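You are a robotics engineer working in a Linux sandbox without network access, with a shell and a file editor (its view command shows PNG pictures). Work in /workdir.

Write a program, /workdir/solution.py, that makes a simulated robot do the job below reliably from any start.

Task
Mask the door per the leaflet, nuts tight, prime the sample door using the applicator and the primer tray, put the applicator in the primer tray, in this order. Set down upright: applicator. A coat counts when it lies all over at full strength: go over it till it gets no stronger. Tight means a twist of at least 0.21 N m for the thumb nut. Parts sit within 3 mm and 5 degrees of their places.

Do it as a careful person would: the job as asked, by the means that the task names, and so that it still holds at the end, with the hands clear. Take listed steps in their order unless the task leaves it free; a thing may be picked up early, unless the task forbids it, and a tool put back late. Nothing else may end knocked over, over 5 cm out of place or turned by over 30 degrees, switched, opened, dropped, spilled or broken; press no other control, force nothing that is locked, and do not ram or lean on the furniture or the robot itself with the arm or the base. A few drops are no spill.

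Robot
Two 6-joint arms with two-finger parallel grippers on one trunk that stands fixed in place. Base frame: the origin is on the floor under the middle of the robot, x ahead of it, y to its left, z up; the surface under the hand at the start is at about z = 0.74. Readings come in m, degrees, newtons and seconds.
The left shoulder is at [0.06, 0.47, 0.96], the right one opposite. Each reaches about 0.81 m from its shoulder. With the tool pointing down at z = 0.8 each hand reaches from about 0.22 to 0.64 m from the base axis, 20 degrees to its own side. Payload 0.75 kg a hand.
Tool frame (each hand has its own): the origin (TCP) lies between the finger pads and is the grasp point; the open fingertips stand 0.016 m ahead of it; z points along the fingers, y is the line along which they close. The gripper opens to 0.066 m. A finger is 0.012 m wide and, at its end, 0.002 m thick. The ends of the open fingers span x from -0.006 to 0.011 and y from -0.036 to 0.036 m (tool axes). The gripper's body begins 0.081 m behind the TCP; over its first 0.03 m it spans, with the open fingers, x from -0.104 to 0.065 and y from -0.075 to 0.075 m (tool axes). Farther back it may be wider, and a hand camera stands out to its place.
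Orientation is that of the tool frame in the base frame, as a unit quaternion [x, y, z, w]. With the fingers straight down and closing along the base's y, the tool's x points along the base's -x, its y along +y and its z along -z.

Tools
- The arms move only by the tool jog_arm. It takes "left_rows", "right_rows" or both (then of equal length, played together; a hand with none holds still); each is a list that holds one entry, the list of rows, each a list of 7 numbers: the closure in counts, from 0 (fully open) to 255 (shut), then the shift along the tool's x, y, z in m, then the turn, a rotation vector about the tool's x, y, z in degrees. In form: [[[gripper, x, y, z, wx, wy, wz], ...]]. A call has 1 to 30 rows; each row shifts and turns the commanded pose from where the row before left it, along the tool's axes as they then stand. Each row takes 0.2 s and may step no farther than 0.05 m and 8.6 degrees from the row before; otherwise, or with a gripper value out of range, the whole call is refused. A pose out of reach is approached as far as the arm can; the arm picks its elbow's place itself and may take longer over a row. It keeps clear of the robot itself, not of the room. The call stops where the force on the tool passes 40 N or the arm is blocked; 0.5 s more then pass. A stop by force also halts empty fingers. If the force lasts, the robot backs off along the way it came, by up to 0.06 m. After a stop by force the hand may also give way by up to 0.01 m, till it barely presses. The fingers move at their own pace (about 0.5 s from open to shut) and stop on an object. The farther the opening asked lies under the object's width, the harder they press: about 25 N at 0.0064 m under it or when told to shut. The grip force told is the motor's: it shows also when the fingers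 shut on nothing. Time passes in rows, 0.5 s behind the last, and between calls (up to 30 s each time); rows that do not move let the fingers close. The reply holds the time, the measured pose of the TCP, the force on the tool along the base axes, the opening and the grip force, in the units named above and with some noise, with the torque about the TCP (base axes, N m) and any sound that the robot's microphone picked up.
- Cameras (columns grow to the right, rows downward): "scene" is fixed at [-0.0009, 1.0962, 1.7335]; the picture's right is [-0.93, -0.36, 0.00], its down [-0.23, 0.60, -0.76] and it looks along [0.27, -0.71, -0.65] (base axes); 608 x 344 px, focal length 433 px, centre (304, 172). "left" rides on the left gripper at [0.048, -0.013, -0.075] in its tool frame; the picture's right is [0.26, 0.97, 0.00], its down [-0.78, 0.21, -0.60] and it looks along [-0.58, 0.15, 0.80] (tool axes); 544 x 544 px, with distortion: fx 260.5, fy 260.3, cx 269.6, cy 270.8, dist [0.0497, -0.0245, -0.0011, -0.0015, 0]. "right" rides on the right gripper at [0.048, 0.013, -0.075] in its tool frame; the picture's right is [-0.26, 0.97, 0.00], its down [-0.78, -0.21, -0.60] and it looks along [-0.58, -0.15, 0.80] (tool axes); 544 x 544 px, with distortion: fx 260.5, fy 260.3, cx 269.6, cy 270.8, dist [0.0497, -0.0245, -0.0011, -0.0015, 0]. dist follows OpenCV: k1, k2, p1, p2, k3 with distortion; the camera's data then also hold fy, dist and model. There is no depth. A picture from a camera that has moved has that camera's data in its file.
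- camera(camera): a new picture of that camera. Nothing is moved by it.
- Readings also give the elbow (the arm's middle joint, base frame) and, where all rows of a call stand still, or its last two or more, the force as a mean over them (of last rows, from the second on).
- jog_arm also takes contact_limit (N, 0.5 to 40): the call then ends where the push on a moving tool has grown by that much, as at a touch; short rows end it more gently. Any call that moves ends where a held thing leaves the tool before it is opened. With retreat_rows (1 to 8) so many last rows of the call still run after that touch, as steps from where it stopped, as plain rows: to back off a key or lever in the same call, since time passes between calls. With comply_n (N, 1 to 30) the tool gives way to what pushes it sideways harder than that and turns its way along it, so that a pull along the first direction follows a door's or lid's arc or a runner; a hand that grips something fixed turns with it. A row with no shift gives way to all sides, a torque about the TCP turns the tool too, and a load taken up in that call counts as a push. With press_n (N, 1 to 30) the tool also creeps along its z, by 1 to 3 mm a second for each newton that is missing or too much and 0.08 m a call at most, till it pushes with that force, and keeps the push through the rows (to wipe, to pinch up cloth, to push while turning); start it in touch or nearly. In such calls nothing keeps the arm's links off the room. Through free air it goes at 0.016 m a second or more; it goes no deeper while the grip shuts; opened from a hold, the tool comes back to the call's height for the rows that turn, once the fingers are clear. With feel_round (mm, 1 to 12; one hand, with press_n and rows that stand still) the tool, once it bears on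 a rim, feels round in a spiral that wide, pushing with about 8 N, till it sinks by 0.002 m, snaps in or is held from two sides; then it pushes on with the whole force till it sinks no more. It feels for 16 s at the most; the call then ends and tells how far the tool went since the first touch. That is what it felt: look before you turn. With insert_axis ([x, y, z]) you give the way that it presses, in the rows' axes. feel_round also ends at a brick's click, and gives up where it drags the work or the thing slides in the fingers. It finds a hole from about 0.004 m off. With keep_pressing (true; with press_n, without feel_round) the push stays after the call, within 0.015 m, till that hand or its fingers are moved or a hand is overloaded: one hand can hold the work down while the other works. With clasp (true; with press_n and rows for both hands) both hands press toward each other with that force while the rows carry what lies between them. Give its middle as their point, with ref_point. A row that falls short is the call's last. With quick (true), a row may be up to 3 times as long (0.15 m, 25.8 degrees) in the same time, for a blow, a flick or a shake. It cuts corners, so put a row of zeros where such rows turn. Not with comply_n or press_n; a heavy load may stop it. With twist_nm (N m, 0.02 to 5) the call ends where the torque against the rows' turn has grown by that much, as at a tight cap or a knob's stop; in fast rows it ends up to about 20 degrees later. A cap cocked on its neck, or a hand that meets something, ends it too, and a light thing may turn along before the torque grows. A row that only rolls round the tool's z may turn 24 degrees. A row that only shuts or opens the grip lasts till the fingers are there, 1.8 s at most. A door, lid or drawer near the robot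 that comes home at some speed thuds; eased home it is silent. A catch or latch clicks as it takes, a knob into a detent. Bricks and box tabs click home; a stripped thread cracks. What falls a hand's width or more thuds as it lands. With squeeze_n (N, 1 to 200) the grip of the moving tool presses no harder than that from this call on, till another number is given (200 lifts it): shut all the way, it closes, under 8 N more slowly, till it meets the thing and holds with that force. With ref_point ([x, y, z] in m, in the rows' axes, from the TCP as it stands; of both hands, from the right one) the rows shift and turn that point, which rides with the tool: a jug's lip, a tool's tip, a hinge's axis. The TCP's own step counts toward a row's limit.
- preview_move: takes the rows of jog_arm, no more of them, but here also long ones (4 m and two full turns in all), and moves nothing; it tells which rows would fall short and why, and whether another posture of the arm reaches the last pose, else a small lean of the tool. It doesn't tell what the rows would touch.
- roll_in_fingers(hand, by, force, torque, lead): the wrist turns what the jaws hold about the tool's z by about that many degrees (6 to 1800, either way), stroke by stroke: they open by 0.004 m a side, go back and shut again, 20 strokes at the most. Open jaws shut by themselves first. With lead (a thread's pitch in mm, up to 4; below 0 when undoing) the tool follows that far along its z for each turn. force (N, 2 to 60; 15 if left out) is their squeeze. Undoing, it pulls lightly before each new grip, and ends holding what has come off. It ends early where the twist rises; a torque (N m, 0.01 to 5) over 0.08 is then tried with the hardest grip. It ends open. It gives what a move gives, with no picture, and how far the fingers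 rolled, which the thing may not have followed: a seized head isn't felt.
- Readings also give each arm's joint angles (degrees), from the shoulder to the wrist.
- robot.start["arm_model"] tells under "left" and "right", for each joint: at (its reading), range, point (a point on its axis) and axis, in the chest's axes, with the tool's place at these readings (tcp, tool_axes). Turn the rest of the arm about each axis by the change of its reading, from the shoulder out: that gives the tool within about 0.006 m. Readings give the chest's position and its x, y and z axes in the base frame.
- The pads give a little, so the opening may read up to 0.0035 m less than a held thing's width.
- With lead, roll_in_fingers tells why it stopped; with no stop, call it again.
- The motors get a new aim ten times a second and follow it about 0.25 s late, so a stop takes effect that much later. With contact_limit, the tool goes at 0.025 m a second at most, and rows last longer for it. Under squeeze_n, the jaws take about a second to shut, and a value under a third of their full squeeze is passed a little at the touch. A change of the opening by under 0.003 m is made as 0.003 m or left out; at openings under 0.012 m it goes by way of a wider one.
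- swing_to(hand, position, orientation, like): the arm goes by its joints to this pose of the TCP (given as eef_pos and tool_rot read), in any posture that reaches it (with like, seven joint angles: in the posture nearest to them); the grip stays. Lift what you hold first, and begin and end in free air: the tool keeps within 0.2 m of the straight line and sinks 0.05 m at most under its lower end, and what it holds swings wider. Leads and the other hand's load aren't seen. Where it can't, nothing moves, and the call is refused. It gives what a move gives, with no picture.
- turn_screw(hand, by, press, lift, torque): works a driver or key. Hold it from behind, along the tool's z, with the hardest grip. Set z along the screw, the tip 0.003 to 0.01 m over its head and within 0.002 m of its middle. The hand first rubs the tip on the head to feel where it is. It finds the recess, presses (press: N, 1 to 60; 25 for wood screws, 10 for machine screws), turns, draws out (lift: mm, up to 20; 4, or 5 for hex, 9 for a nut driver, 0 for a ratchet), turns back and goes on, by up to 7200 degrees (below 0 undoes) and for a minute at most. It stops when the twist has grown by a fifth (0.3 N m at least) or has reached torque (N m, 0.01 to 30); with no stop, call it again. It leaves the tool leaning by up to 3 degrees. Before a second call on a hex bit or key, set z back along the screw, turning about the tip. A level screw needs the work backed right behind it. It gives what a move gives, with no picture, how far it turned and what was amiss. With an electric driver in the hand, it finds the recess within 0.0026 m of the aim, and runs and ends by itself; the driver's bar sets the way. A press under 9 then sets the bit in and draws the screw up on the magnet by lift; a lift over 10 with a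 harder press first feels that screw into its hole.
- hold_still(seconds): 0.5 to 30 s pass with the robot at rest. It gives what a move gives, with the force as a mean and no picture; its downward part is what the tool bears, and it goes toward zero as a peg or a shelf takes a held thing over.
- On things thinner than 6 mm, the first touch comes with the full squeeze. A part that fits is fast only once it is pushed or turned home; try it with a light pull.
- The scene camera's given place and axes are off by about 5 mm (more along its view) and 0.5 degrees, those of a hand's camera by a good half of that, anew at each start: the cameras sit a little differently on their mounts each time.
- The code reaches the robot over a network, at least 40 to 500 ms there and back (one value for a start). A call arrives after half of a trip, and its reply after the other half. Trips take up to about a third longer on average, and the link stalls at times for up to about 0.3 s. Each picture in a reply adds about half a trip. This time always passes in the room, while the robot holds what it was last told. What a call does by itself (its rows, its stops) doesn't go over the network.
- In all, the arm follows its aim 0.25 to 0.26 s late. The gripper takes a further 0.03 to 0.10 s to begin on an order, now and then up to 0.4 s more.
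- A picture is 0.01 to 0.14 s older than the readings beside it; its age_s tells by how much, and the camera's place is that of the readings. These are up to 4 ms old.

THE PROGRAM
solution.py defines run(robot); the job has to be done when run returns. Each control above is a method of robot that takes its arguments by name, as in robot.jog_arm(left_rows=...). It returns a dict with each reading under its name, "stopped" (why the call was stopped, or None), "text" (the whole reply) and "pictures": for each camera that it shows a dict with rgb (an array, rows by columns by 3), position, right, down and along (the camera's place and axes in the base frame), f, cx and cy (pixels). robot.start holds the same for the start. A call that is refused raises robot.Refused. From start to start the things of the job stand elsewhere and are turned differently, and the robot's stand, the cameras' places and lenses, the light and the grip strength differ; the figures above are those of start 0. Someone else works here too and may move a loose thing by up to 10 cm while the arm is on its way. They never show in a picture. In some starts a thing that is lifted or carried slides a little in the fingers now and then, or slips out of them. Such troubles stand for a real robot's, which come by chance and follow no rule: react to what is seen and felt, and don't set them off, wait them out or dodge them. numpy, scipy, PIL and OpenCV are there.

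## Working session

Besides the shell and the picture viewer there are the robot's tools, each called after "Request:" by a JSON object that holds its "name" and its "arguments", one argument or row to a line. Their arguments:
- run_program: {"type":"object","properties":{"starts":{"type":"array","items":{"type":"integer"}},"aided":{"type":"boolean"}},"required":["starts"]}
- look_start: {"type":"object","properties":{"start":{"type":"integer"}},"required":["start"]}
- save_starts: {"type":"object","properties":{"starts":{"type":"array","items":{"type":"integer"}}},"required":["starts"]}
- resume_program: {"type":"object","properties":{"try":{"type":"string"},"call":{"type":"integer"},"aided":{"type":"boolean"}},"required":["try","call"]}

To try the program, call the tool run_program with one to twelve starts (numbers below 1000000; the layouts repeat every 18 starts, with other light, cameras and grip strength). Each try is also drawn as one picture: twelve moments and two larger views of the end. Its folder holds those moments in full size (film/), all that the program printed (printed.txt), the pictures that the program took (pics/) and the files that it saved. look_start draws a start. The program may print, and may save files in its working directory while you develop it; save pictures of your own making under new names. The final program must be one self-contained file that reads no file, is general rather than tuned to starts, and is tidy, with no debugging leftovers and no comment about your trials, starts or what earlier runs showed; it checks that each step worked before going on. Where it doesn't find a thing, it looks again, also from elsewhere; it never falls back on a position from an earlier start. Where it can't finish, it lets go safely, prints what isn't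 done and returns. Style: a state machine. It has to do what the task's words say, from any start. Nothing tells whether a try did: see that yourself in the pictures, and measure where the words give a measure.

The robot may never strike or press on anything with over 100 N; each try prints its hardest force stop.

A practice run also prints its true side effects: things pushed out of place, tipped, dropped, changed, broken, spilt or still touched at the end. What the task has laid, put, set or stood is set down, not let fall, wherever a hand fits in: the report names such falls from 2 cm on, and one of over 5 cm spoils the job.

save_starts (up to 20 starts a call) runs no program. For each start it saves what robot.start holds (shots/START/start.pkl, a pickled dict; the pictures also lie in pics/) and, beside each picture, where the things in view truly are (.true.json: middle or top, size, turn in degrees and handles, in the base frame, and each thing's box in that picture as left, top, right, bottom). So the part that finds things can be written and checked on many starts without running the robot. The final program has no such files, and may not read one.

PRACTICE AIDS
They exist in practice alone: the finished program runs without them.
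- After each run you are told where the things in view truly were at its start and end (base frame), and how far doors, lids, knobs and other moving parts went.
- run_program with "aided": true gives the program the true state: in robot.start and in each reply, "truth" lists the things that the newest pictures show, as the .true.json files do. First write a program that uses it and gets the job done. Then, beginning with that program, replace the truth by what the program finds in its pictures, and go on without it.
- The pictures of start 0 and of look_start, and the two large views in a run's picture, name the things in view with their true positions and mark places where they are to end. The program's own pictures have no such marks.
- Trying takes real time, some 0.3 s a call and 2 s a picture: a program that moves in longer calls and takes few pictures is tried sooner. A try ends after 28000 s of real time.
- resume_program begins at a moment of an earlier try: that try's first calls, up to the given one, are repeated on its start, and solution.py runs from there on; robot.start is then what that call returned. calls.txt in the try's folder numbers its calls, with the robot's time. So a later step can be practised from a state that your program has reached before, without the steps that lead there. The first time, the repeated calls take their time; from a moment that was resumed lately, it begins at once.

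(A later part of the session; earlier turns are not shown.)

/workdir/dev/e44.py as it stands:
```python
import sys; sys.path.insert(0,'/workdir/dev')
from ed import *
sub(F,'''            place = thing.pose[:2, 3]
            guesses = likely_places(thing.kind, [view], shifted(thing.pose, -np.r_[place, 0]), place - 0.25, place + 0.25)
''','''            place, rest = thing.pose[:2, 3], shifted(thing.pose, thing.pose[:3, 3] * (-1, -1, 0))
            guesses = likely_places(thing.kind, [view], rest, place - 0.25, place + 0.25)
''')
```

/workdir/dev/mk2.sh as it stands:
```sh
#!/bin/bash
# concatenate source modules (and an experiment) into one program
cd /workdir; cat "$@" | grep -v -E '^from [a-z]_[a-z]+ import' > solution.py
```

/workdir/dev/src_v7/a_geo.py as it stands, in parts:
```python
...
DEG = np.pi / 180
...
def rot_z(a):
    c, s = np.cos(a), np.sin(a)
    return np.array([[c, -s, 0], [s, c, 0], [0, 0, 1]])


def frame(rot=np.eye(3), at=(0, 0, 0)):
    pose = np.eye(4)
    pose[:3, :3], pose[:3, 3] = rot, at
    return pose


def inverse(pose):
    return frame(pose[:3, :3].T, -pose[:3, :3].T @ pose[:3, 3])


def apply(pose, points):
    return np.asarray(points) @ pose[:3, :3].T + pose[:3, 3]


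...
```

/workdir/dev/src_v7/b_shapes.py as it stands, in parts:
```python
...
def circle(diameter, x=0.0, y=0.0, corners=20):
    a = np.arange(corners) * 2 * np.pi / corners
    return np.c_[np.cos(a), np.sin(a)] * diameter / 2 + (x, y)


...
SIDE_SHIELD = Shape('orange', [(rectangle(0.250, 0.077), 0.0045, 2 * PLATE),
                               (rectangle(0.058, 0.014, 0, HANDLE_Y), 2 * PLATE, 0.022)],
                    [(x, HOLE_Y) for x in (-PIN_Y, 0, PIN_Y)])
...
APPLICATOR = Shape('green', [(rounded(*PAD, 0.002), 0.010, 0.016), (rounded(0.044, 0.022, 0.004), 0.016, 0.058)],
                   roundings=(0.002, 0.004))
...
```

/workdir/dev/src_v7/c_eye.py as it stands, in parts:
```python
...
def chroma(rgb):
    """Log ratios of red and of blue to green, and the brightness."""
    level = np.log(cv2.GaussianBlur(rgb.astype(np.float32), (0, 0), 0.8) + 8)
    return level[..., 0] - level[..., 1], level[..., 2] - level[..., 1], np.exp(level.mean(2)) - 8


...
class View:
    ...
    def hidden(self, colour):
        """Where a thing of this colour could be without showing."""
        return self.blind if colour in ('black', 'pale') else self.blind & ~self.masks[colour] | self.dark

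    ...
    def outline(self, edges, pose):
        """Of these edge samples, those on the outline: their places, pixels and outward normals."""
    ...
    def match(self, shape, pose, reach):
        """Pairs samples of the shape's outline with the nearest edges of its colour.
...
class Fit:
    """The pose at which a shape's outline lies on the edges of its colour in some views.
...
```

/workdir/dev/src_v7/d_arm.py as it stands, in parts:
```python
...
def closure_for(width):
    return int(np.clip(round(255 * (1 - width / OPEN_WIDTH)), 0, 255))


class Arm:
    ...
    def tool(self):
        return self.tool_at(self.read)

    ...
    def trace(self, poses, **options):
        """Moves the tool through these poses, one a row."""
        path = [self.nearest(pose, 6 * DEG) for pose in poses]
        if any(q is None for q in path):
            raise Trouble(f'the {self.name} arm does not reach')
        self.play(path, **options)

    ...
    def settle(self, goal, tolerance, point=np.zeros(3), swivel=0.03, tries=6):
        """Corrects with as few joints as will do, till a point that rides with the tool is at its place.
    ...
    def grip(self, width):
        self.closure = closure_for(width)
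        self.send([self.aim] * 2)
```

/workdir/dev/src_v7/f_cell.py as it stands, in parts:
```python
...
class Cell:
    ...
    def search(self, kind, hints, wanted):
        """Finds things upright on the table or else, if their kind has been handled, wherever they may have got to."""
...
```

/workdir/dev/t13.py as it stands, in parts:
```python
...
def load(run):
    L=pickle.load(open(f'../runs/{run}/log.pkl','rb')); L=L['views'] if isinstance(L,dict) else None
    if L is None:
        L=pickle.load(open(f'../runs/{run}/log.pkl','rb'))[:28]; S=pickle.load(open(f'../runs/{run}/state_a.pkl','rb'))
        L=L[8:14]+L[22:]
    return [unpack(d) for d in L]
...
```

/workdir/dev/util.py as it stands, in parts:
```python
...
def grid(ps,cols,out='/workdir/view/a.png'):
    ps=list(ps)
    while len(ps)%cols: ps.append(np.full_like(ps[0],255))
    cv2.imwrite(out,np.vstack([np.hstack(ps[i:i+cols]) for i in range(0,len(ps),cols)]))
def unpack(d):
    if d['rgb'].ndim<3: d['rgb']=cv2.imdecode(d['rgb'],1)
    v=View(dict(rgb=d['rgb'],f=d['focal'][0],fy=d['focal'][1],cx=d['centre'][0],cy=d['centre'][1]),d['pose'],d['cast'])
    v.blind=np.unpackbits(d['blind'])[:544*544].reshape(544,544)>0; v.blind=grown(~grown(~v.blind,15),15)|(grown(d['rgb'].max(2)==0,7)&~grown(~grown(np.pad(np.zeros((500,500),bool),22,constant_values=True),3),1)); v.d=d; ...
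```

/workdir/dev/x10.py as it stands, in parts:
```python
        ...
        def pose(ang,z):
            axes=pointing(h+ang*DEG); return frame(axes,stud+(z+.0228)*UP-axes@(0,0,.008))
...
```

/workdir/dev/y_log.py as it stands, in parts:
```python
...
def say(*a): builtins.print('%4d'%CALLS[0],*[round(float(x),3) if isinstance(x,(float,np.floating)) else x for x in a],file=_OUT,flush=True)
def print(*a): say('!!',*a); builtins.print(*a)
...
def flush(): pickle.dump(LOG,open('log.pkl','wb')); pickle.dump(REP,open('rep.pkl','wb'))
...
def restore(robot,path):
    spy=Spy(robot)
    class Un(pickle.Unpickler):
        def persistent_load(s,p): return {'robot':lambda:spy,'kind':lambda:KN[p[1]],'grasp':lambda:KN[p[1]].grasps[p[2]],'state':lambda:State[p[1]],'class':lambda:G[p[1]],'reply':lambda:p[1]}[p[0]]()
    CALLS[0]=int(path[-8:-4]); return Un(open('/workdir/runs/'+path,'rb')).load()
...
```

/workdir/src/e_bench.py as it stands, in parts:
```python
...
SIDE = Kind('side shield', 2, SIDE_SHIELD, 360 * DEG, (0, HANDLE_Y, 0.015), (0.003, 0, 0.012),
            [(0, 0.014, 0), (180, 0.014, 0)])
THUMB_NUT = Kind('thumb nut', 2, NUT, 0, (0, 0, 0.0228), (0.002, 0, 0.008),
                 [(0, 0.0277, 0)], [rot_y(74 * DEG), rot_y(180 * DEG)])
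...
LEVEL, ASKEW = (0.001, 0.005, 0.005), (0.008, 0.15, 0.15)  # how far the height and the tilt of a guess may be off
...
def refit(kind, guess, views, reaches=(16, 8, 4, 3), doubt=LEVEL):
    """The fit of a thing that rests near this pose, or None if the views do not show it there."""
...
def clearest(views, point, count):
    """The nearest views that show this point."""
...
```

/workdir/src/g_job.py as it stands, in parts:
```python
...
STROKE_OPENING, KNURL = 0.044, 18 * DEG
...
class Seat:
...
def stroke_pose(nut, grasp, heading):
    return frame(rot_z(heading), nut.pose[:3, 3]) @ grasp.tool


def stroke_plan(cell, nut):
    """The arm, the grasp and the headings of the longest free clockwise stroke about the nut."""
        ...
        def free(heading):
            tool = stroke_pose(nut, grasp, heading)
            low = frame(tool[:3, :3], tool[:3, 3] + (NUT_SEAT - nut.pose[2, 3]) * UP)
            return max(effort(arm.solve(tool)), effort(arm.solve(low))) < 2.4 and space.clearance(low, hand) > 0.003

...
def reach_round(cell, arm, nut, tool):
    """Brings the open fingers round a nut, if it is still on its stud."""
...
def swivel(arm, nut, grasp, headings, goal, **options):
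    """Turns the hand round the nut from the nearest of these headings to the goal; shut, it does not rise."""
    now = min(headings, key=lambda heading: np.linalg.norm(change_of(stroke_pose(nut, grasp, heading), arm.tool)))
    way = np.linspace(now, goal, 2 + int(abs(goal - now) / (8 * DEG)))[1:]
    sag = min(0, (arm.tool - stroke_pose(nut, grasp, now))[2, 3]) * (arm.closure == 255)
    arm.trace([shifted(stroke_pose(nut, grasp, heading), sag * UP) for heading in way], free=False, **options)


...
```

```bash
cd /workdir/dev; for f in e4.py e41.py e42.py e43.py e44.py e45.py e46.py; do echo "--- $f"; cat $f; done | cut -c1-260 | head -150
```

```text
--- e4.py
from kin import *
def run(robot):
    rng=np.random.default_rng(1); r=robot.start
    door=np.array([t for t in r['truth'] if t['name']=='sample door'][0]['centre'])
    cmd={h:pose(r,h) for h in SH}; log=[]; st={'r':r}
    def go(h,T,grip=0):
        rows=rows_to(cmd[h],T,grip,step=.04,turn=8)
        r=robot.jog_arm(**{h+'_rows':[rows+[[grip]+[0]*6]]}); cmd[h]=T; r.pop('truth',None); st['r']=r; return r
    def cam(h,tag):
        p=robot.camera(camera=h); log.append((tag,h,cmd[h],st['r'],p['pictures'][h]))
    park={'left':T_(ori(-20,0),(.33,.45,1.0)),'right':T_(ori(20,0),(.33,-.45,1.0))}
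    for h in SH: go(h,park[h])
    for h in SH:
        for g in (0,60,120,160,200,255,0):
            go(h,park[h],g); go(h,park[h],g); cam(h,'finger')
        n=0
        while n<26:
            az=np.degrees(np.arctan2(*(door-SH[h])[1::-1]))
            R=Rz(np.radians(az))@Ry(-np.radians(rng.uniform(-15,45)))@Rx(np.radians(rng.uniform(-25,25)))@Rz(np.radians(rng.uniform(-100,100)))@DOWN
            d=R@np.array([-np.sin(.3),0,np.cos(.3)])
            p=door-d*rng.uniform(.2,.33)-R@[.048,0,-.075]; T=T_(R,p); q=ik(h,T)
            if q is None or q[2]<.4 or q[4]<.35 or q[4]>2.0 or abs(q[5])>2.6 or abs(q[3])>1.6 or p[2]<.85 or p[0]>door[0]+.04 or abs(q[5]-ik(h,cmd[h])[5])>2.4: continue
            if min((T@[x,y,-.081,1])[2] for x in(-.104,.065) for y in(-.075,.075))<.85 or max((T@[x,y,-.081,1])[0] for x in(-.104,.065) for y in(-.075,.075))>door[0]+.15: continue
            go(h,T); cam(h,'door'); n+=1
        go(h,park[h])
    pickle.dump((door,log),open('log.pkl','wb'))
--- e41.py
import sys; sys.path.insert(0,'/workdir/dev')
from ed import *
sub(A,'''def yaw_of(pose):
    return np.arctan2(pose[1, 0], pose[0, 0])


''','')
sub(Y,'KN={k.name','def yaw_of(pose): return np.arctan2(pose[1,0],pose[0,0])\nKN={k.name')
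sub(D,'''        rising, falling = [0.16, 0.35 + 0.066 * load, 0.38, 0.18, 0.25, 0.08], [0.17, 0.3 + 0.15 * load, 0.42, 0.18, 0.26, 0.08]
''','''        rising = [0.16, 0.35 + 0.066 * load, 0.38, 0.18, 0.25, 0.08]
        falling = [0.17, 0.3 + 0.15 * load, 0.42, 0.18, 0.26, 0.08]
''')
sub(E,'''    return [place @ frame(rot_z(turn), floor * UP) for score, place in
            best_places(views, colour, polygon, floor + level, low, high, yaws, count) if score > 0.25 for turn in turns]
''','''    places = best_places(views, colour, polygon, floor + level, low, high, yaws, count)
    return [place @ frame(rot_z(turn), floor * UP) for score, place in places if score > 0.25 for turn in turns]
''')
sub(E,'''        return [arm.tool_at(read) for read in np.linspace(first, last, 3 + int(np.abs(last - first).max() / (2.5 * DEG)))]
''','''        count = 3 + int(np.abs(last - first).max() / (2.5 * DEG))
        return [arm.tool_at(read) for read in np.linspace(first, last, count)]
''')
sub(E,'''    ends, last = [(tool, space.clearance(tool, points) - 0.002) for tool in (arm.tool, goal)], arm.nearest(goal, 4 * DEG)
''','''    ends = [(tool, space.clearance(tool, points) - 0.002) for tool in (arm.tool, goal)]
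    last = arm.nearest(goal, 4 * DEG)
''')
sub(F,'''        self.leaflet = [(np.eye(4), (0.2, -0.32, 0), (0.4, 0.35, 0.12)), (np.eye(4), (0.26, -0.32, 0), (0.4, 0.35, 0.28))]
''','''        self.leaflet = [(np.eye(4), (0.2, -0.32, 0), (0.4, 0.35, 0.12)),  # ample room for it till it has been seen
                        (np.eye(4), (0.26, -0.32, 0), (0.4, 0.35, 0.28))]
''')
sub(F,'''            views = [View(p, shifted(camera_pose(p), -TABLE_HEIGHT * UP), colour_cast(p['rgb'])) for p in pictures.values()]
''','''            views = [View(picture, shifted(camera_pose(picture), -TABLE_HEIGHT * UP), colour_cast(picture['rgb']))
                     for picture in pictures.values()]
''')
sub(F,'''            read, hand = arm.solve(tool), hand_points(OPEN_WIDTH)
            if read is not None and min(space.clearance(shifted(tool, by), hand) for by in ((0.05, 0, 0), -0.05 * UP)) >= 0.03:
''','''            read, strays = arm.solve(tool), [shifted(tool, by) for by in ((0.05, 0, 0), -0.05 * UP)]
            if read is not None and min(space.clearance(stray, hand_points(OPEN_WIDTH)) for stray in strays) >= 0.03:
''')
sub(F,'''        return view.past([solid for thing in self.things if thing not in without and thing.pose[2, 3] > pose[2, 3] + 0.004
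                          for solid in thing.solids()])
''','''        higher = [thing for thing in self.things if thing not in without and thing.pose[2, 3] > pose[2, 3] + 0.004]
        return view.past([solid for thing in higher for solid in thing.solids()])
''')
sub(F,'''                fits = self.locate(kind, self.views, guesses + likely_places(kind, self.views, TABLE_LOW, TABLE_HIGH, 0))
                self.things += [Thing(kind, fit.pose) for fit in list(fits)[:wanted]]
''','''                guesses += likely_places(kind, self.views, TABLE_LOW, TABLE_HIGH, 0)
                self.things += [Thing(kind, fit.pose) for fit in list(self.locate(kind, self.views, guesses))[:wanted]]
''')
sub(F,'''            if not other.mounted and other not in (thing, arm.load) and np.linalg.norm((other.pose - thing.pose)[:3, 3]) < 0.2:
''','''            near = np.linalg.norm((other.pose - thing.pose)[:3, 3]) < 0.2
            if near and not other.mounted and other not in (thing, arm.load):
''')
sub(F,'''            for x, y, turn in itertools.product((-0.12, -0.05, 0.03), (-0.34, -0.26, -0.21, -0.17, 0.17, 0.21, 0.26), turns):
''','''            beside = (-0.34, -0.26, -0.21, -0.17, 0.17, 0.21, 0.26)
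            for x, y, turn in itertools.product((-0.12, -0.05, 0.03), beside, turns):
''')
sub(F,'''        """Gets a thing into a hand that can work with it at all the goals; gives that arm and the first goal's poses."""
''','''        """Gets a thing into a hand that can work with it at all goals; gives that arm and the first goal's poses."""
''')
sub(G,'''        feel(arm, top, [*np.outer([0.001, -0.001, -0.003], UP), *spiral((0.0007, radius), (0.003, 0.006), 2.5)], wiggle * DEG)
''','''        seeking = [*np.outer([0.001, -0.001, -0.003], UP), *spiral((0.0007, radius), (0.003, 0.006), 2.5)]
        feel(arm, top, seeking, wiggle * DEG)
''')
sub(G,'''            feel(arm, top, spiral((0.001, 0.001), (0.006, seat.depth + 0.001), 1 + 60 * seat.depth), wiggle * DEG, free=False)
''','''            sinking = spiral((0.001, 0.001), (0.006, seat.depth + 0.001), 1 + 60 * seat.depth)
            feel(arm, top, sinking, wiggle * DEG, free=False)
''')
sub(G,'''PATCHES = np.array([[(x + dx, y + dy, PANEL_TOP) for dx in np.linspace(-0.005, 0.005, 6) for dy in np.linspace(-0.006, 0.006, 6)]
                    for x in np.linspace(-0.033, 0.033, 4) for y in np.linspace(-0.06, 0.06, 5)])
''','''PATCH = np.array([(x, y, 0) for x in np.linspace(-0.005, 0.005, 6) for y in np.linspace(-0.006, 0.006, 6)])
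PATCHES = np.array([PATCH + (x, y, PANEL_TOP)
                    for x in np.linspace(-0.033, 0.033, 4) for y in np.linspace(-0.06, 0.06, 5)])
''')
sub(G,'''    arm.trace([tool for start, end in zip(tools, tools[1:]) for tool in line(start, end, 0.008)], rest=False, free=False)
''','''    arm.trace([tool for leg in itertools.pairwise(tools) for tool in line(*leg, 0.008)], rest=False, free=False)
''')
sub(G,'''        panel = cell.station(applicator, [pose for turn in np.arange(6) * 30 * DEG for pose in panel_poses(turn, 0.007)])
        arm, pose = self.over_tray([panel], [wipe_station(cell, applicator)])
''','''        on_panel = [pose for turn in np.arange(6) * 30 * DEG for pose in panel_poses(turn, 0.007)]
        arm, pose = self.over_tray([cell.station(applicator, on_panel)], [wipe_station(cell, applicator)])
''')
# a viewpoint may not exist
sub(G,'''    for distance in (None, 0.2):
        if distance:
            cell.travel(arm, viewpoint(arm, cell.space(), seat.pose[:3, 3], distance, 20 * DEG))
''','''    for distance in (None, 0.2, 0.26):
        tool = distance and viewpoint(arm, cell.space(), seat.pose[:3, 3], distance, 20 * DEG)
        if tool is not None:
            cell.travel(arm, tool)
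''')
sub(G,"except (Trouble, self.robot.Refused) as trouble:","except (Trouble, self.robot.Refused, np.linalg.LinAlgError) as trouble:")
--- e42.py
import sys; sys.path.insert(0,'/workdir/dev')
from ed import *
sub(G,'''        self.part = None
        self.tight = kind is not THUMB_NUT
''','''        self.part = None
        self.twists = []  # felt at the end of each go at tightening
''')
sub(G,'''    def offsets(self, pose):
''','''    @property
    def loose(self):
        return self.kind is THUMB_NUT and max(self.twists, default=0) < TIGHT

    def offsets(self, pose):
''')
sub(G,'''        steps += [(State.TIGHTEN, f'tightening the {seat.name}') for seat in self.seats if not seat.tight]
''','''        steps += [(State.TIGHTEN, f'tightening the {seat.name}') for seat in self.to_tighten()]
''')
sub(G,'''    def undone(self):
''','''    def to_tighten(self):
        return [seat for seat in self.seats if seat.loose and len(seat.twists) < 2]

    def undone(self):
''')
sub(G,'''            print('not done:', step)
''','''            print('not done:', step)
        for seat in self.seats:
            if seat.loose and seat.twists:
                print(f'not confirmed: that the {seat.name} is tight')
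''')
sub(G,'''        seat = next(seat for seat in self.seats if not seat.tight)
```

```bash
cd /workdir/dev; grep -l "truth" *.py | tr '\n' ' '; echo; grep -l -i "roll_in_fingers\|twist_nm" *.py | tr '\n' ' '; echo; ls -t x*.py z*.py m*.py | head -12; for f in $(grep -l "truth" x1[0-5].py m1*.py 2>/dev/null | tail -3); do echo "--- $f"; cut -c1-220 $f | head -40; done; ls ../runs | cut -c1-3 | uniq -c | tr '\n' ' '
```

```text
e2.py e3.py e4.py x10.py x11.py x13.py x14.py x15.py x4.py x7.py x8.py x9.py 
x8.py x9.py 
z_drop2.py
z_drop.py
x15.py
x14.py
x13.py
x_coat.py
x12.py
x11.py
x10.py
x9.py
x8.py
x6.py
--- x13.py
from x_coat import *
def run(robot):
    c=restore(robot,'018_start15/state_p.pkl'); L,R=c.arms; a=R
    try:
        t=a.load; tray=[t for t in c.things if t.kind is PRIMER_TRAY][0]; k=3
        dip=min(((strain_at(R,p@a.hold),k,p) for k,p in enumerate(tray.pose@frame(rot_z(k*np.pi/2),(0,0,PRIMER_TOP)) for k in range(4))),key=lambda x:x[0])[2]
        def at(p,dz): return shifted(p@a.hold,dz*UP)
        def P(x,y): return frame(rot_z(k*np.pi/2),(x,y,PANEL_TOP))
        def F(): return a.reply.get('right_mean force',a.reply['right_contact_force'])
        def T():
            u=[u for u in c.robot.camera(camera='right')['truth'] if u['name']=='applicator']
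            return (apply(c.base,u[0]['centre'])*1000,u[0]['tilt'],u[0]['foot_top_z']) if u else None
        def B(): return apply(a.tool@inverse(a.hold),(0,0,.029))*1000
        def see(tag):
            a.glide(at(P(0,-.17),.16),.025,free=False); v=a.look(); v=v.past(t.solids(a.tool@inverse(a.hold))); print(tag); print(cells(v))
        def wipe(pts,dz=-.007):
            a.glide(at(P(*pts[0]),.03),.025); a.glide(at(P(*pts[0]),dz),.005,free=False,rest=False)
            a.trace([p for s,e in zip(pts,pts[1:]) for p in line(at(P(*s),dz),at(P(*e),dz),.008)],free=False); print('  end',B(),T(),F())
            a.glide(at(P(*pts[-1]),.05),free=False,rest=False)
        c.park(L)
        c.travel(a,at(dip,.04)); print('hover',B(),T(),F())
        for dz in (.01,0,-.006,-.012):
            a.glide(at(dip,dz),.004,free=False); print('  dip',dz,B(),T(),F())
        a.glide(at(dip,.05),free=False); print('up',B(),T(),F()); save(c,'d')
        c.travel(a,at(P(0,-.17),.16)); see('fresh')
        a.glide(at(P(0,0),.03),.025)
        for dz in (.008,0,-.004,-.008,-.012):
            a.glide(at(P(0,0),dz),.004,free=False); print('  press',dz,B(),T(),F())
        a.glide(at(P(0,0),.04),free=False); see('pressed')
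        wipe([(-.021,-.041),(-.021,-.031)]); see('10mm along y at -,-')
        wipe([(-.021,-.041),(-.021,-.031)]); see('10mm along y at -,-')
        wipe([(-.021,-.041),(-.021,-.031),(-.021,-.041)]); see('20mm along y at -,-')
        wipe([(.021,.041),(.011,.041),(.021,.041)]); see('20mm along x at +,+')
        wipe([(.021,.041),(.011,.041),(.021,.041)]); see('20mm along x at +,+')
        save(c,'r')
    finally: flush()
--- x14.py
from x_coat import *
def run(robot):
    c=restore(robot,'020_start15/state_d.pkl'); L,R=c.arms; a=R
    try:
        t=a.load; k=3
        def at(p,dz): return shifted(p@a.hold,dz*UP)
        def P(x,y): return frame(rot_z(k*np.pi/2),(x,y,PANEL_TOP))
        def F(): return a.reply.get('right_mean force',a.reply['right_contact_force'])
        def T():
            u=[u for u in c.robot.camera(camera='right')['truth'] if u['name']=='applicator']
            return ((np.array(u[0]['centre'])-(.395,.08,.74))*1000,u[0]['tilt'],u[0]['foot_top_z']) if u else None
        def B(): return apply(a.tool@inverse(a.hold),(0,0,.029))*1000
        def see(tag):
            a.glide(at(P(0,-.26),.13),.025,free=False); v=a.look(); v=v.past(t.solids(a.tool@inverse(a.hold))); print(tag); print(cells(v)); print(); print(cells(L.look()))
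        def wipe(pts,dz=-.006):
            a.glide(at(P(*pts[0]),.05),.025); a.glide(at(P(*pts[0]),dz),.006,free=False,rest=False)
            a.trace([p for s,e in zip(pts,pts[1:]) for p in line(at(P(*s),dz),at(P(*e),dz),.008)],free=False); print('  end',B(),T(),F())
            a.glide(at(P(*pts[-1]),.05),free=False,rest=False)
        c.travel(L,viewpoint(L,c.space(),np.array([0,0.0,.027]),.3,25*DEG,0))
        c.travel(a,at(P(0,-.26),.13)); see('fresh')
        loop=[(-.021,-.041),(-.021,.041),(.021,.041),(.021,-.041),(-.021,-.041)]
        for i in range(4): wipe(loop); see('loop')
        save(c,'r')
    finally: flush()
--- x15.py
from y_log import *
def run(robot):
    job=restore(robot,'026_start42/state_0249.pkl'); c=job.cell
    acc={}
    def truth(a,n):
        p=apply(inverse(c.base),n.pose[:3,3])
        u=[u for u in c.robot.camera(camera=a.name)['truth'] if u['name']=='thumb nut' and np.linalg.norm(np.array(u['centre'][:2])-p[:2])<.03]
        if not u: return None
        y=u[0]['yaw']; last,tot=acc.get(n,(y,0)); d=(last-y+30)%360-30; acc[n]=(y,tot+d); return 'yaw %d step %d total %d z %s'%(y,d,tot+d,u[0]['foot_top_z'])
    def _st(f,a,n,g,h,goal):
        if n not in acc: say('   first',truth(a,n))
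        r=f(a,n,g,h,goal); say('      TRUE',truth(a,n)); return r
    wrap(G,'stroke',_st)
    try:
        far,near=[s.part for s in job.seats[4:]]
        say('far',run_down(c,far))
        allg=THUMB_NUT.grasps; THUMB_NUT.grasps=[g for g in allg if abs(g.lean)>40*DEG]
        say('near tilted',run_down(c,near)); THUMB_NUT.grasps=allg
        arm,grasp,headings=stroke_plan(c,near); m=np.mean(headings)
        arm.closure=closure_for(STROKE_OPENING); c.travel(arm,backed_off(stroke_pose(near,grasp,m))); arm.glide(stroke_pose(near,grasp,m))
        arm.settle(stroke_pose(near,grasp,m),0.001,THUMB_NUT.pad,0.005,4); arm.grip(0)
        def tw(): ax=arm.tool[:3,2]; return round(np.dot(arm.reply[arm.name+'_ft_torque'],ax)/ax[2],3)
        for k in list(range(1,21))+list(range(19,-16,-1)):
            arm.trace([stroke_pose(near,grasp,m-k*2*DEG)],free=False,rest=False); say('step',k*2,tw(),truth(arm,near))
    finally: flush()
      1 015       1 016       1 017       1 018       1 019       1 020       1 021       1 022       2 023       4 024      12 025      12 026       1 027      12 028      12 029      12 030      12 031      12 032       1 033      12 034       1 035       1 036      12 037 
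```

```bash
cd /workdir; cat > dev/e52.py <<'EOF'
from y_log import *
def run(robot):
    job=restore(robot,'037_start121/state_0378.pkl'); c=job.cell
    n=job.seats[4].part
    def truth(a):
        p=apply(inverse(c.base),n.pose[:3,3])
        u=[u for u in c.robot.camera(camera=a.name)['truth'] if u['name']=='thumb nut' and np.linalg.norm(np.array(u['centre'][:2])-p[:2])<.03]
        return u and (u[0]['yaw'],u[0]['foot_top_z'])
    try:
        arm,grasp,headings=stroke_plan(c,n); m=np.mean(headings)
        reach_round(c,arm,n,stroke_pose(n,grasp,m))
        def tw(): ax=arm.tool[:3,2]; return round(np.dot(arm.reply[arm.name+'_ft_torque'],ax)/ax[2],3)
        def sweep(tag,a,b,step):
            arm.closure=closure_for(STROKE_OPENING); swivel(arm,n,grasp,headings,m+a*DEG)
            arm.settle(stroke_pose(n,grasp,m+a*DEG),0.001,THUMB_NUT.pad,0.005,4); arm.grip(0)
            for k in np.arange(a+step,b,step):
                arm.trace([stroke_pose(n,grasp,m+k*DEG)],free=False,rest=False); say(tag,k,tw(),truth(arm))
        sweep('tighten',15,-26,-2)
        sweep('undo',-25,26,2)
        sweep('undo2',-25,26,2)
        sweep('undo3',-25,26,2)
        sweep('forward free',25,-26,-2)
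    finally: flush()
EOF
dev/mk2.sh src/[a-g]_*.py dev/y_log.py dev/e52.py
```

```text
(no output)
```

Request:
{"name": "resume_program", "arguments": {
  "try": "037_start121",
  "call": 378,
  "aided": true
}}

```text
start 121: the program ran to its end; ended at 1036 s after 260 calls; force stops 1, the hardest at 40 N; side effects: mask nut1 is still touched; picture: runs/038_start121/film.png
truly, at the start (base frame, m): end shield middle [0.434, 0.273, 0.75], turned 81.0 degrees; side shield middle [0.414, 0.38, 0.751], turned -2.0 degrees; end shield middle [0.428, -0.134, 0.75], turned -96.0 degrees; side shield middle [0.403, 0.553, 0.751], turned -34.0 degrees; thumb nut middle [0.27, -0.325, 0.754], turned 170.0 degrees; thumb nut middle [0.534, -0.212, 0.754], turned -130.0 degrees; applicator middle [0.544, -0.316, 0.769], turned 135.0 degrees; sample door middle [0.445, 0.08, 0.761], turned -90.0 degrees; primer tray middle [0.407, -0.361, 0.749], turned 106.0 degrees; mask tray top [0.407, -0.361, 0.744], turned 106.0 degrees; leaflet middle [0.715, 0.092, 0.873], turned -81.0 degrees
truly, at the end (base frame, m): end shield middle [0.445, 0.179, 0.781], turned 90.0 degrees; side shield middle [0.362, 0.079, 0.781], turned 90.0 degrees; end shield middle [0.445, -0.019, 0.781], turned -90.0 degrees; side shield middle [0.529, 0.08, 0.781], turned -90.0 degrees; thumb nut middle [0.337, 0.08, 0.798], turned 53.0 degrees; thumb nut middle [0.553, 0.08, 0.79], turned -88.0 degrees; applicator middle [0.544, -0.316, 0.769], turned 135.0 degrees; sample door middle [0.445, 0.08, 0.761], turned -90.0 degrees; primer tray middle [0.407, -0.361, 0.749], turned 106.0 degrees; mask tray top [0.407, -0.361, 0.744], turned 106.0 degrees; leaflet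 middle [0.715, 0.092, 0.873], turned -81.0 degrees
```

```bash
cd /workdir; awk '{printf "%s %s %s %s | ", $(NF-3),$(NF-2),$(NF-1),""; if(NR%6==0) print ""}' runs/038_start121/out.txt | sed 's/[(,]//g'; echo; grep -n 'tighten\|undo\|forward' runs/038_start121/out.txt | awk '{print $3}' | uniq -c
```

```text
left 35 26  | [ 0.56 -0.5  | 0.009 -109.0 [0.776  | -0.018 -109.0 [0.776  | -0.048 -109.0 [0.776  | 0.138 -109.0 [0.776  | 
0.087 -109.0 [0.776  | 0.237 -109.0 [0.776  | 0.31 -109.0 [0.776  | 0.293 -109.0 [0.776  | 0.221 -109.0 [0.776  | 0.223 -110.0 [0.776  | 
0.231 -110.0 [0.776  | 0.217 -110.0 [0.776  | 0.001 -110.0 [0.776  | 0.147 -110.0 [0.776  | 0.071 -110.0 [0.776  | 0.032 -110.0 [0.776  | 
0.03 -110.0 [0.776  | 0.044 -110.0 [0.776  | -0.059 -110.0 [0.776  | 0.084 -110.0 [0.776  | -0.137 -110.0 [0.776  | -0.301 -109.0 [0.776  | 
-0.263 -109.0 [0.776  | -0.172 -109.0 [0.776  | -0.246 -109.0 [0.776  | -0.165 -109.0 [0.776  | -0.19 -108.0 [0.776  | -0.188 -108.0 [0.776  | 
-0.105 -108.0 [0.776  | -0.055 -108.0 [0.776  | -0.07 -108.0 [0.776  | -0.009 -108.0 [0.776  | 0.037 -108.0 [0.776  | 0.056 -108.0 [0.776  | 
-0.12 -108.0 [0.776  | -0.153 -108.0 [0.776  | -0.196 -107.0 [0.776  | -0.199 -107.0 [0.776  | -0.248 -107.0 [0.776  | -0.231 -106.0 [0.776  | 
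-0.188 -106.0 [0.776  | -0.106 -106.0 [0.776  | -0.11 -106.0 [0.776  | -0.124 -106.0 [0.776  | -0.182 -106.0 [0.776  | -0.094 -105.0 [0.776  | 
-0.083 -105.0 [0.776  | -0.19 -105.0 [0.776  | -0.25 -105.0 [0.776  | -0.344 -104.0 [0.776  | -0.26 -104.0 [0.776  | -0.165 -104.0 [0.776  | 
-0.198 -104.0 [0.776  | -0.115 -104.0 [0.776  | -0.093 -103.0 [0.776  | -0.083 -103.0 [0.776  | -0.056 -103.0 [0.776  | -0.121 -103.0 [0.776  | 
0.02 -103.0 [0.776  | 0.123 -103.0 [0.776  | 0.051 -103.0 [0.776  | 0.005 -103.0 [0.776  | -0.151 -103.0 [0.776  | -0.198 -102.0 [0.776  | 
-0.25 -101.0 [0.776  | -0.234 -99.0 [0.776  | -0.148 -98.0 [0.776  | -0.108 -96.0 [0.776  | -0.161 -94.0 [0.776  | -0.139 -92.0 [0.776  | 
-0.031 -91.0 [0.776  | 0.012 -89.0 [0.776  | 0.013 -87.0 [0.776  | 0.041 -85.0 [0.776  | 0.079 -83.0 [0.776  | -0.019 -81.0 [0.776  | 
-0.058 -79.0 [0.776  | -0.076 -78.0 [0.776  | 0.089 -75.0 [0.776  | 0.017 -73.0 [0.776  | 0.013 -72.0 [0.776  | -0.003 -69.0 [0.776  | 
0.123 -67.0 [0.776  | -0.043 -65.0 [0.776  | 0.117 -63.0 [0.776  | 0.113 -61.0 [0.776  | 0.107 -59.0 [0.776  | 0.113 -57.0 [0.776  | 
0.106 -55.0 [0.776  | 0.07 -53.0 [0.776  | 0.089 -51.0 [0.776  | 0.073 -49.0 [0.776  | 0.071 -47.0 [0.776  | 0.086 -45.0 [0.776  | 
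0.12 -43.0 [0.776  | -0.069 -45.0 [0.776  | -0.138 -47.0 [0.776  | -0.072 -49.0 [0.776  | -0.096 -51.0 [0.776  | -0.108 -53.0 [0.776  | 
-0.088 -55.0 [0.776  | -0.087 -57.0 [0.776  | -0.121 -59.0 [0.776  | -0.087 -61.0 [0.776  | -0.101 -63.0 [0.776  | -0.009 -65.0 [0.776  | 
0.001 -67.0 [0.776  | -0.009 -69.0 [0.776  | -0.068 -71.0 [0.776  | -0.026 -73.0 [0.776  | 0.018 -75.0 [0.776  | -0.012 -76.0 [0.776  | 
-0.004 -78.0 [0.776  | -0.027 -81.0 [0.776  | 0.044 -83.0 [0.776  | 0.022 -83.0 [0.776  | 0.012 -85.0 [0.776  | 0.047 -86.0 [0.776  | 
0.033 -87.0 [0.776  | 0.016 -88.0 [0.776  | 
     20 tighten
     25 undo
     25 undo2
     25 undo3
     25 forward
```

```bash
cd /workdir/dev; cat > t52.py <<'EOF'
import re,glob,sys,numpy as np
for f in sorted(sum([glob.glob(f'../runs/{r}_*/out.txt') for r in sys.argv[1:]],[])):
    cur=None
    for l in open(f):
        m=re.search(r'strokes (\w+) (-?\d+) (-?\d+) (-?\d+)',l)
        if m: cur=dict(h=m.groups(),s=[])
        m=re.search(r'stroke z ([\d.]+) .* turn (-?\d+) .* twist (\S+)',l)
        if m and m[3]!='None': cur['s'].append((float(m[1]),int(m[2])%360,float(m[3])))
        m=re.search(r'resists with (\S+)',l)
        if m:
            s=np.array(cur['s']); free=s[s[:,0]>=38.5]; near=s[s[:,0]<38.5]
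            b=np.median(np.r_[0.1,free[:,2]])
            print(f[8:-8].replace('start',''),cur['h'][0][0],'%3s'%cur['h'][1],'b%5.2f'%b,'first %3d'%((free[0,2]-b)*100 if len(free) else 0),'z%.1f'%near[-3:,0].mean(),'ov%4d'%near[:,1].sum(),' '.join(('%d'%((t-b)*100) if a<=52 else '(%d)'%((t-b)*100)) for z,a,t in near[:26]))
EOF
python t52.py 032 034 037
```

```text
032_100 l  28 b-0.05 first -10 z37.1 ov 526 (-11) (-7) 4 44 12 16 34 7 28
032_100 l   0 b 0.12 first  -1 z36.6 ov 576 (-11) (-5) 0 -7 1 3 23 33 42
032_101 l  42 b-0.23 first   0 z36.7 ov 617 -11 -8 0 -12 -5 -3 -2 -5 6 0 -2 36 33 36
032_101 l   0 b 0.10 first  -8 z36.4 ov 638 (0) -6 (-1) 0 -9 0 -2 30 17 22 29
032_90 r  42 b-0.15 first  -2 z36.9 ov 524 -13 -4 12 -10 -5 -7 -6 0 5 28 44 34
032_90 r   0 b 0.09 first   1 z36.0 ov 640 (-4) 0 -2 -1 -1 0 3 44 5 47 36
032_91 l   0 b 0.08 first  -3 z36.1 ov 738 (-5) (-5) 0 -1 -6 -3 -4 25 25 14 18 49
032_91 l   0 b 0.09 first  -9 z36.6 ov 794 (-8) (3) 0 (4) 1 -10 10 12 36 10 19 34 16 25
032_92 l   0 b 0.08 first   1 z36.0 ov 812 (0) (0) -6 1 -5 -5 -2 0 4 9 57 59 23
032_92 l   0 b 0.13 first   0 z36.5 ov 847 (2) (-1) 0 (0) -7 0 -6 11 59 25 20 45
032_93 l  42 b-0.20 first  -5 z36.9 ov 462 (-2) (-12) (10) (-6) 0 36 27 33
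032_93 l   0 b 0.07 first  -7 z36.1 ov 676 (3) 4 2 0 -3 6 4 4 23 38 17 28
032_94 l  14 b 0.05 first   0 z36.5 ov 703 (2) (-8) 0 10 9 28 14 21 31 8 17 22
032_94 l   0 b 0.04 first  -2 z36.5 ov 587 (8) -2 -11 10 0 7 13 27 37 22
032_95 l   0 b 0.06 first   0 z36.5 ov 665 (-2) (-1) -3 0 0 4 -2 33 59 42
032_95 l   0 b 0.09 first   0 z36.8 ov 707 (-1) (-11) 4 -17 0 -15 9 59 45 10 17 34
032_96 r  42 b-0.01 first   0 z37.0 ov 561 (-7) (-12) (-18) -19 -21 18 27 37 1 28
032_96 l   0 b 0.05 first  -2 z36.3 ov 725 (1) 3 5 0 0 3 0 29 17 40 18 10 42
032_97 l  28 b-0.08 first   3 z37.5 ov 310 (8) (50) 30 36
032_97 l   0 b 0.09 first  -6 z36.6 ov 631 (-6) -1 -1 18 5 14 26 16 24 10 16 22
032_98 l  42 b-0.13 first -14 z37.3 ov 484 -14 -16 -13 0 -2 2 -11 10 37 49 38
032_98 l   0 b 0.10 first -10 z37.0 ov 410 (-9) -3 1 30 39 49
032_99 l  35 b 0.00 first   5 z36.8 ov 738 (-1) (-3) (-17) -11 15 0 36 13 1 38 7 12 32
032_99 l   0 b 0.04 first   0 z36.2 ov 727 (8) -6 4 0 0 -3 15 20 32 6 18 44 22
034_102 l  14 b 0.04 first  -3 z36.8 ov 808 (-6) (-6) -11 (-7) -2 13 13 21 26 7 24
034_102 l   0 b 0.07 first  -3 z36.7 ov 581 (-8) 5 (2) 1 22 37 11 22
034_103 l  35 b-0.06 first   0 z36.8 ov 652 (8) (6) 3 0 -2 -3 8 45 14 38 51
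034_103 l   0 b 0.09 first -11 z36.5 ov 651 (-7) -6 -5 (-9) -4 1 2 20 52 33 47
034_104 l  14 b-0.01 first   0 z36.5 ov 567 (-9) -9 -3 -4 2 1 29 25 19 14 31
034_104 l   0 b 0.10 first -13 z36.1 ov 804 (0) (3) -15 (3) 3 -10 24 33 15 30
034_105 l   7 b 0.05 first   0 z36.5 ov 679 (-5) (-6) -6 -4 0 -5 23 17 26 0 17 30
034_105 l   0 b 0.04 first   8 z36.7 ov 543 (3) 7 19 23 13 17 11 40 47
034_106 l  35 b 0.03 first   0 z36.8 ov1432 (-6) (-5) -30 -31 -2 6 16 -1 12 1 7 7 1 4 13 1 3 10 -6 5 15 2 9 33 3 14
034_106 l   0 b 0.10 first   0 z36.1 ov 712 (0) (0) 5 5 -5 -9 62 28 29
034_107 l  42 b-0.20 first  -4 z37.0 ov 691 (5) (1) (-2) (-15) -7 5 37 18 16 33 10 17 29
034_107 l   0 b 0.11 first   0 z36.2 ov1500 (-10) -7 1 -2 -3 1 -6 7 11 2 8 9 8 4 11 4 7 11 -6 5 19 -1 7 17 -2 6
034_107 l   0 b 0.10 first   0 z36.2 ov 513 10 10 23 5 6 13 4 13 39 0 13 24
034_108 r  42 b-0.19 first   3 z37.2 ov 438 2 1 -3 3 0 -6 1 29 30 23
034_108 r   0 b 0.08 first  -7 z36.6 ov 614 (-2) (1) 0 -9 -1 -1 -4 20 35 28
034_109 l   0 b 0.07 first   0 z36.2 ov 987 (-4) (-8) 0 (0) -1 0 0 -1 1 8 28 13 20 31 3 25
034_109 l   0 b 0.08 first  -4 z36.1 ov 707 (-9) (-2) 2 6 1 0 8 16 24 2 25 23
034_110 l   0 b 0.06 first   0 z36.7 ov 426 (-6) 13 36 10 23 55
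034_110 l   0 b 0.11 first   1 z36.6 ov 542 (-2) -11 -13 4 -3 -5 46 33 24
034_111 l  42 b-0.21 first   7 z36.8 ov 484 (-6) (-1) (0) -4 -1 -2 21 33 31
034_111 l   0 b 0.10 first  -2 z36.2 ov 655 (4) -10 -1 (-12) 3 -1 13 32 39 37
034_113 l   0 b 0.05 first   2 z36.4 ov 601 (-7) 0 0 -4 0 1 0 42 43 46
034_113 l   0 b 0.01 first  -8 z36.6 ov 738 (3) -2 (-1) -4 5 7 34 18 44 12 0 27
037_114 r  42 b-0.07 first -12 z37.0 ov 575 (0) (-19) (-1) (-19) -28 0 12 29 32 22
037_114 l   0 b 0.06 first  -3 z36.9 ov 692 (4) (-2) (1) 0 37 27 20 19 32
037_115 l  28 b-0.09 first  -4 z37.3 ov 336 (5) (23) 28 19 24
037_115 l   0 b 0.08 first  -4 z36.8 ov 811 (-3) (-11) -3 -7 16 6 36 11 5 36 8 9 35
037_116 l  42 b-0.13 first   0 z36.9 ov 544 (-3) (2) 17 (13) (-7) 2 -17 0 34 31 39
037_116 l   0 b 0.10 first  -3 z36.4 ov 573 (1) (-10) -3 -1 -1 42 46 27
037_117 l  35 b 0.09 first -15 z36.6 ov1511 (14) (-6) (-23) 19 -11 4 24 -6 5 8 -7 7 15 0 10 7 1 14 2 8 16 1 6 20 -9 5
037_117 l  35 b 0.10 first   0 z36.9 ov 772 -8 14 19 -6 8 19 0 11 24 -1 10 17 1 11 27 5 17 24
037_117 l   0 b 0.07 first  -7 z36.8 ov 577 (1) (0) -3 3 10 46 48 39
037_118 l  28 b-0.07 first  -7 z36.4 ov 461 (1) -4 -11 -5 3 -7 31 37 21
037_118 l   0 b 0.04 first   7 z36.2 ov 936 (2) 7 -1 0 -3 5 18 2 16 7 16 28 11 4 29 20 7 21
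037_119 l  42 b-0.19 first  -2 z36.5 ov 702 -7 2 -11 -3 -8 -5 0 4 -10 -4 -5 0 20 40 52 22
037_119 l   0 b 0.04 first   2 z36.3 ov 654 (0) -1 0 -4 (2) -4 -3 5 40 14 25 44
037_120 l  14 b 0.01 first   0 z36.9 ov 563 (6) -10 -1 (1) (-2) -4 37 52 26
037_120 l   0 b 0.08 first   3 z36.6 ov 805 (5) (-7) (-9) (0) (1) -5 7 37 16 45 38
037_121 l  35 b 0.01 first -21 z37.2 ov1508 (1) (-8) -17 (-4) -1 -5 20 -4 -5 26 -7 -2 22 1 -3 16 -3 -1 11 0 -3 11 4 5 16 -7
037_121 l  35 b 0.10 first   0 z37.1 ov1521 -2 -12 -8 0 -8 -5 -7 -14 -4 -14 -6 -5 -20 -5 -4 -13 -14 -3 -21 -7 1 -16 -7 3 -12 -8
037_121 l   0 b 0.04 first  -6 z36.5 ov 614 (1) (4) 1 3 -1 1 25 22 5 33
037_122 l  14 b-0.03 first  -2 z36.8 ov 400 (6) 1 2 39 9 40 29
037_122 l   0 b 0.10 first   6 z36.7 ov 465 (-7) -8 -9 23 15 49 28
037_123 l   7 b 0.04 first  -2 z36.3 ov 730 (3) (-1) -4 -3 -3 -1 0 -2 31 46 20 20 47
037_123 l   0 b 0.07 first   1 z36.7 ov 588 (3) (-3) (4) 10 30 31 46
037_124 l  35 b-0.04 first -15 z36.8 ov 727 (3) (-7) (-23) -5 -6 10 25 8 22 7 12 23
037_124 l   0 b 0.10 first   0 z36.4 ov 544 (0) -3 -2 -3 -1 0 -4 22 32 50
037_125 l  42 b-0.18 first  -1 z37.1 ov1110 (9) (6) (-1) (-5) 0 10 15 14 12 14 25 3 20 20 21 17 20 14 17 28 21 19 29
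037_125 l   0 b 0.09 first   1 z36.2 ov1196 (0) (-2) -6 -5 -2 -8 -2 0 -1 11 6 12 28 3 14 24 9 7 6 7 18 23
```

```bash
cd /workdir/dev; grep -c 'fingers have missed' ../runs/0{28,29,30,31,32,34,37}_*/out.txt | grep -v ':0'; head -9 ../runs/037_start119/out.txt | cut -c1-200; cat > t53.py <<'EOF'
from util import *
from g_job import *
L=pickle.load(open('../runs/037_start119/log.pkl','rb'))
ims=[]
def draw(v,shape,pose,label):
    im=v.rgb[:,:,::-1].copy(); pl,px,n,due=v.match(shape,pose,3)
    for p in v.outline(shape.edges,pose)[1]: cv2.circle(im,tuple(np.int32(p)),1,(0,0,255),-1)
    for p in px: cv2.circle(im,tuple(np.int32(p)),1,(0,255,255),-1)
    cv2.putText(im,label,(3,14),0,.5,(0,0,255)); ims.append(im)
for d in L:
    if d['n'] in (113,115):
        v=unpack(d)
        for y in (-178,2):
            f=refit(SIDE,frame(rot_z(y*DEG),(.057,.299,0)),[v]); print(d['n'],y,f.count,f.share,f.quality)
            if y<0: draw(v,SIDE_SHIELD,f.pose,str(d['n']))
    if d['n'] in (522,524):
        v=unpack(d); f=Fit(APPLICATOR,frame(rot_z(-89*DEG),(-.0165,-.037,.024)),[v],[.02,.02,*LEVEL,.2]); print(f.count,f.share); draw(v,APPLICATOR,f.pose,str(d['n']))
S=[unpack(d) for d in L if d.get('stock',999)<80]
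for y in (-178,2):
    g=frame(rot_z(y*DEG),(.057,.299,0)); f=refit(SIDE,g,clearest(S,g[:3,3],5)); print('survey',y,f.count,f.share,f.quality)
grid(ims,2)
EOF
python t53.py
```

```text
../runs/030_start78/out.txt:4
../runs/037_start119/out.txt:1
   0 == CALIBRATE real 0 cpu 1 sim 0
  67 == SURVEY real 159 cpu 20 sim 136
  67   locate side shield  10 cpu 3 89 501 -2 t2 n888 q0.81 | 58 299 -2 t1 n559 q0.71
  67   locate end shield  5 cpu 1 -34 -199 0 t0 n696 q0.96 | 4 193 0 t0 n625 q0.93
  67   locate primer tray  10 cpu 2 -5 -345 -1 t1 n710 q0.60
  67   locate applicator  4 cpu 1 -133 -313 1 t0 n342 q0.80
  67   locate thumb nut  16 cpu 2 108 -292 0 t0 n229 q0.91 | 112 -411 0 t0 n183 q0.84
  67 stock complete True side  89 501 -2 -1 tilt 2 | side  58 299 -2 -177 tilt 1 | end s -34 -199 0 169 tilt 0 | end s 4 193 0 172 tilt 0 | prime -5 -345 -1 87 tilt 1 | appli -133 -313 1 57 tilt 0 | t
  67 == MOUNT real 194 cpu 33 sim 136
113 -178 123 0.8601398601398601 0.8586113737410058
113 2 131 0.916083916083916 0.9144560160613172
115 -178 94 0.8952380952380953 0.8935476761736887
115 2 100 0.8695652173913043 0.8679241100497953
62 0.6739130434782609
27 0.313953488372093
survey -178 595 0.7194679564691656 0.7166766169918012
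survey 2 636 0.7378190255220418 0.7368888069184822grep: ../runs/029_*/out.txt: No such file or directory
```

View /workdir/view/a.png

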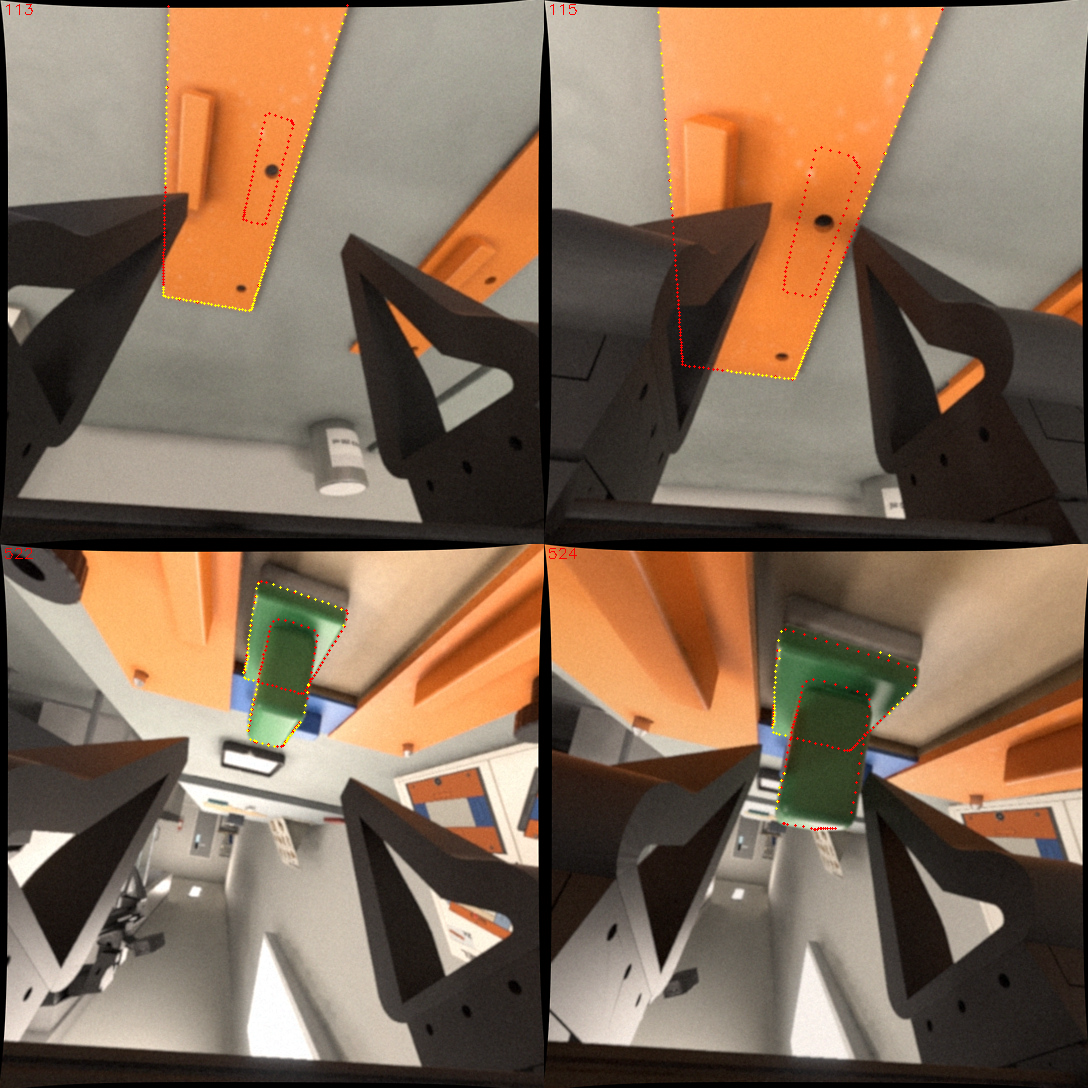

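```bash
cd /workdir/dev; cat > t54.py <<'EOF'
from util import *
from g_job import *
L=pickle.load(open('../runs/037_start119/log.pkl','rb'))
ims=[]
for d in L:
    if d['n'] in (524,556,560):
        v=unpack(d); red,blue,light=chroma(v.rgb); red=red-d['cast'][0]; blue=blue-d['cast'][1]
        sl=np.s_[20:320,190:410]
        ims+= [cv2.resize(x[sl],None,fx=1.3,fy=1.3) for x in (v.rgb[:,:,::-1],np.dstack([v.masks['green'],v.hidden('green'),v.dark]).astype(np.uint8)*255,cv2.applyColorMap(np.uint8(np.clip(-red*400+50,0,255)),2),cv2.applyColorMap(np.uint8(np.clip(-blue*400+50,0,255)),2))]
        if d['n']==524:
            print(d['cast'])
            for y,x in ((100,300),(120,340),(150,360),(200,300),(240,300),(240,315),(270,280),(110,330),(105,330)): print(y,x,v.rgb[y,x],red[y,x].round(2),blue[y,x].round(2),light[y,x].round())
grid(ims,4)
EOF
python t54.py
```

```text
[  0.033  -0.079 167.628]
100 300 [63 71 48] -0.15 -0.29 59.0
120 340 [49 64 37] -0.27 -0.41 49.0
150 360 [47 71 41] -0.36 -0.36 55.0
200 300 [49 58 32] -0.17 -0.41 46.0
240 300 [53 68 37] -0.24 -0.43 49.0
240 315 [68 65 44] -0.01 -0.26 57.0
270 280 [45 63 40] -0.33 -0.32 48.0
110 330 [59 70 44] -0.18 -0.31 58.0
105 330 [94 86 73] 0.04 -0.08 84.0
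```

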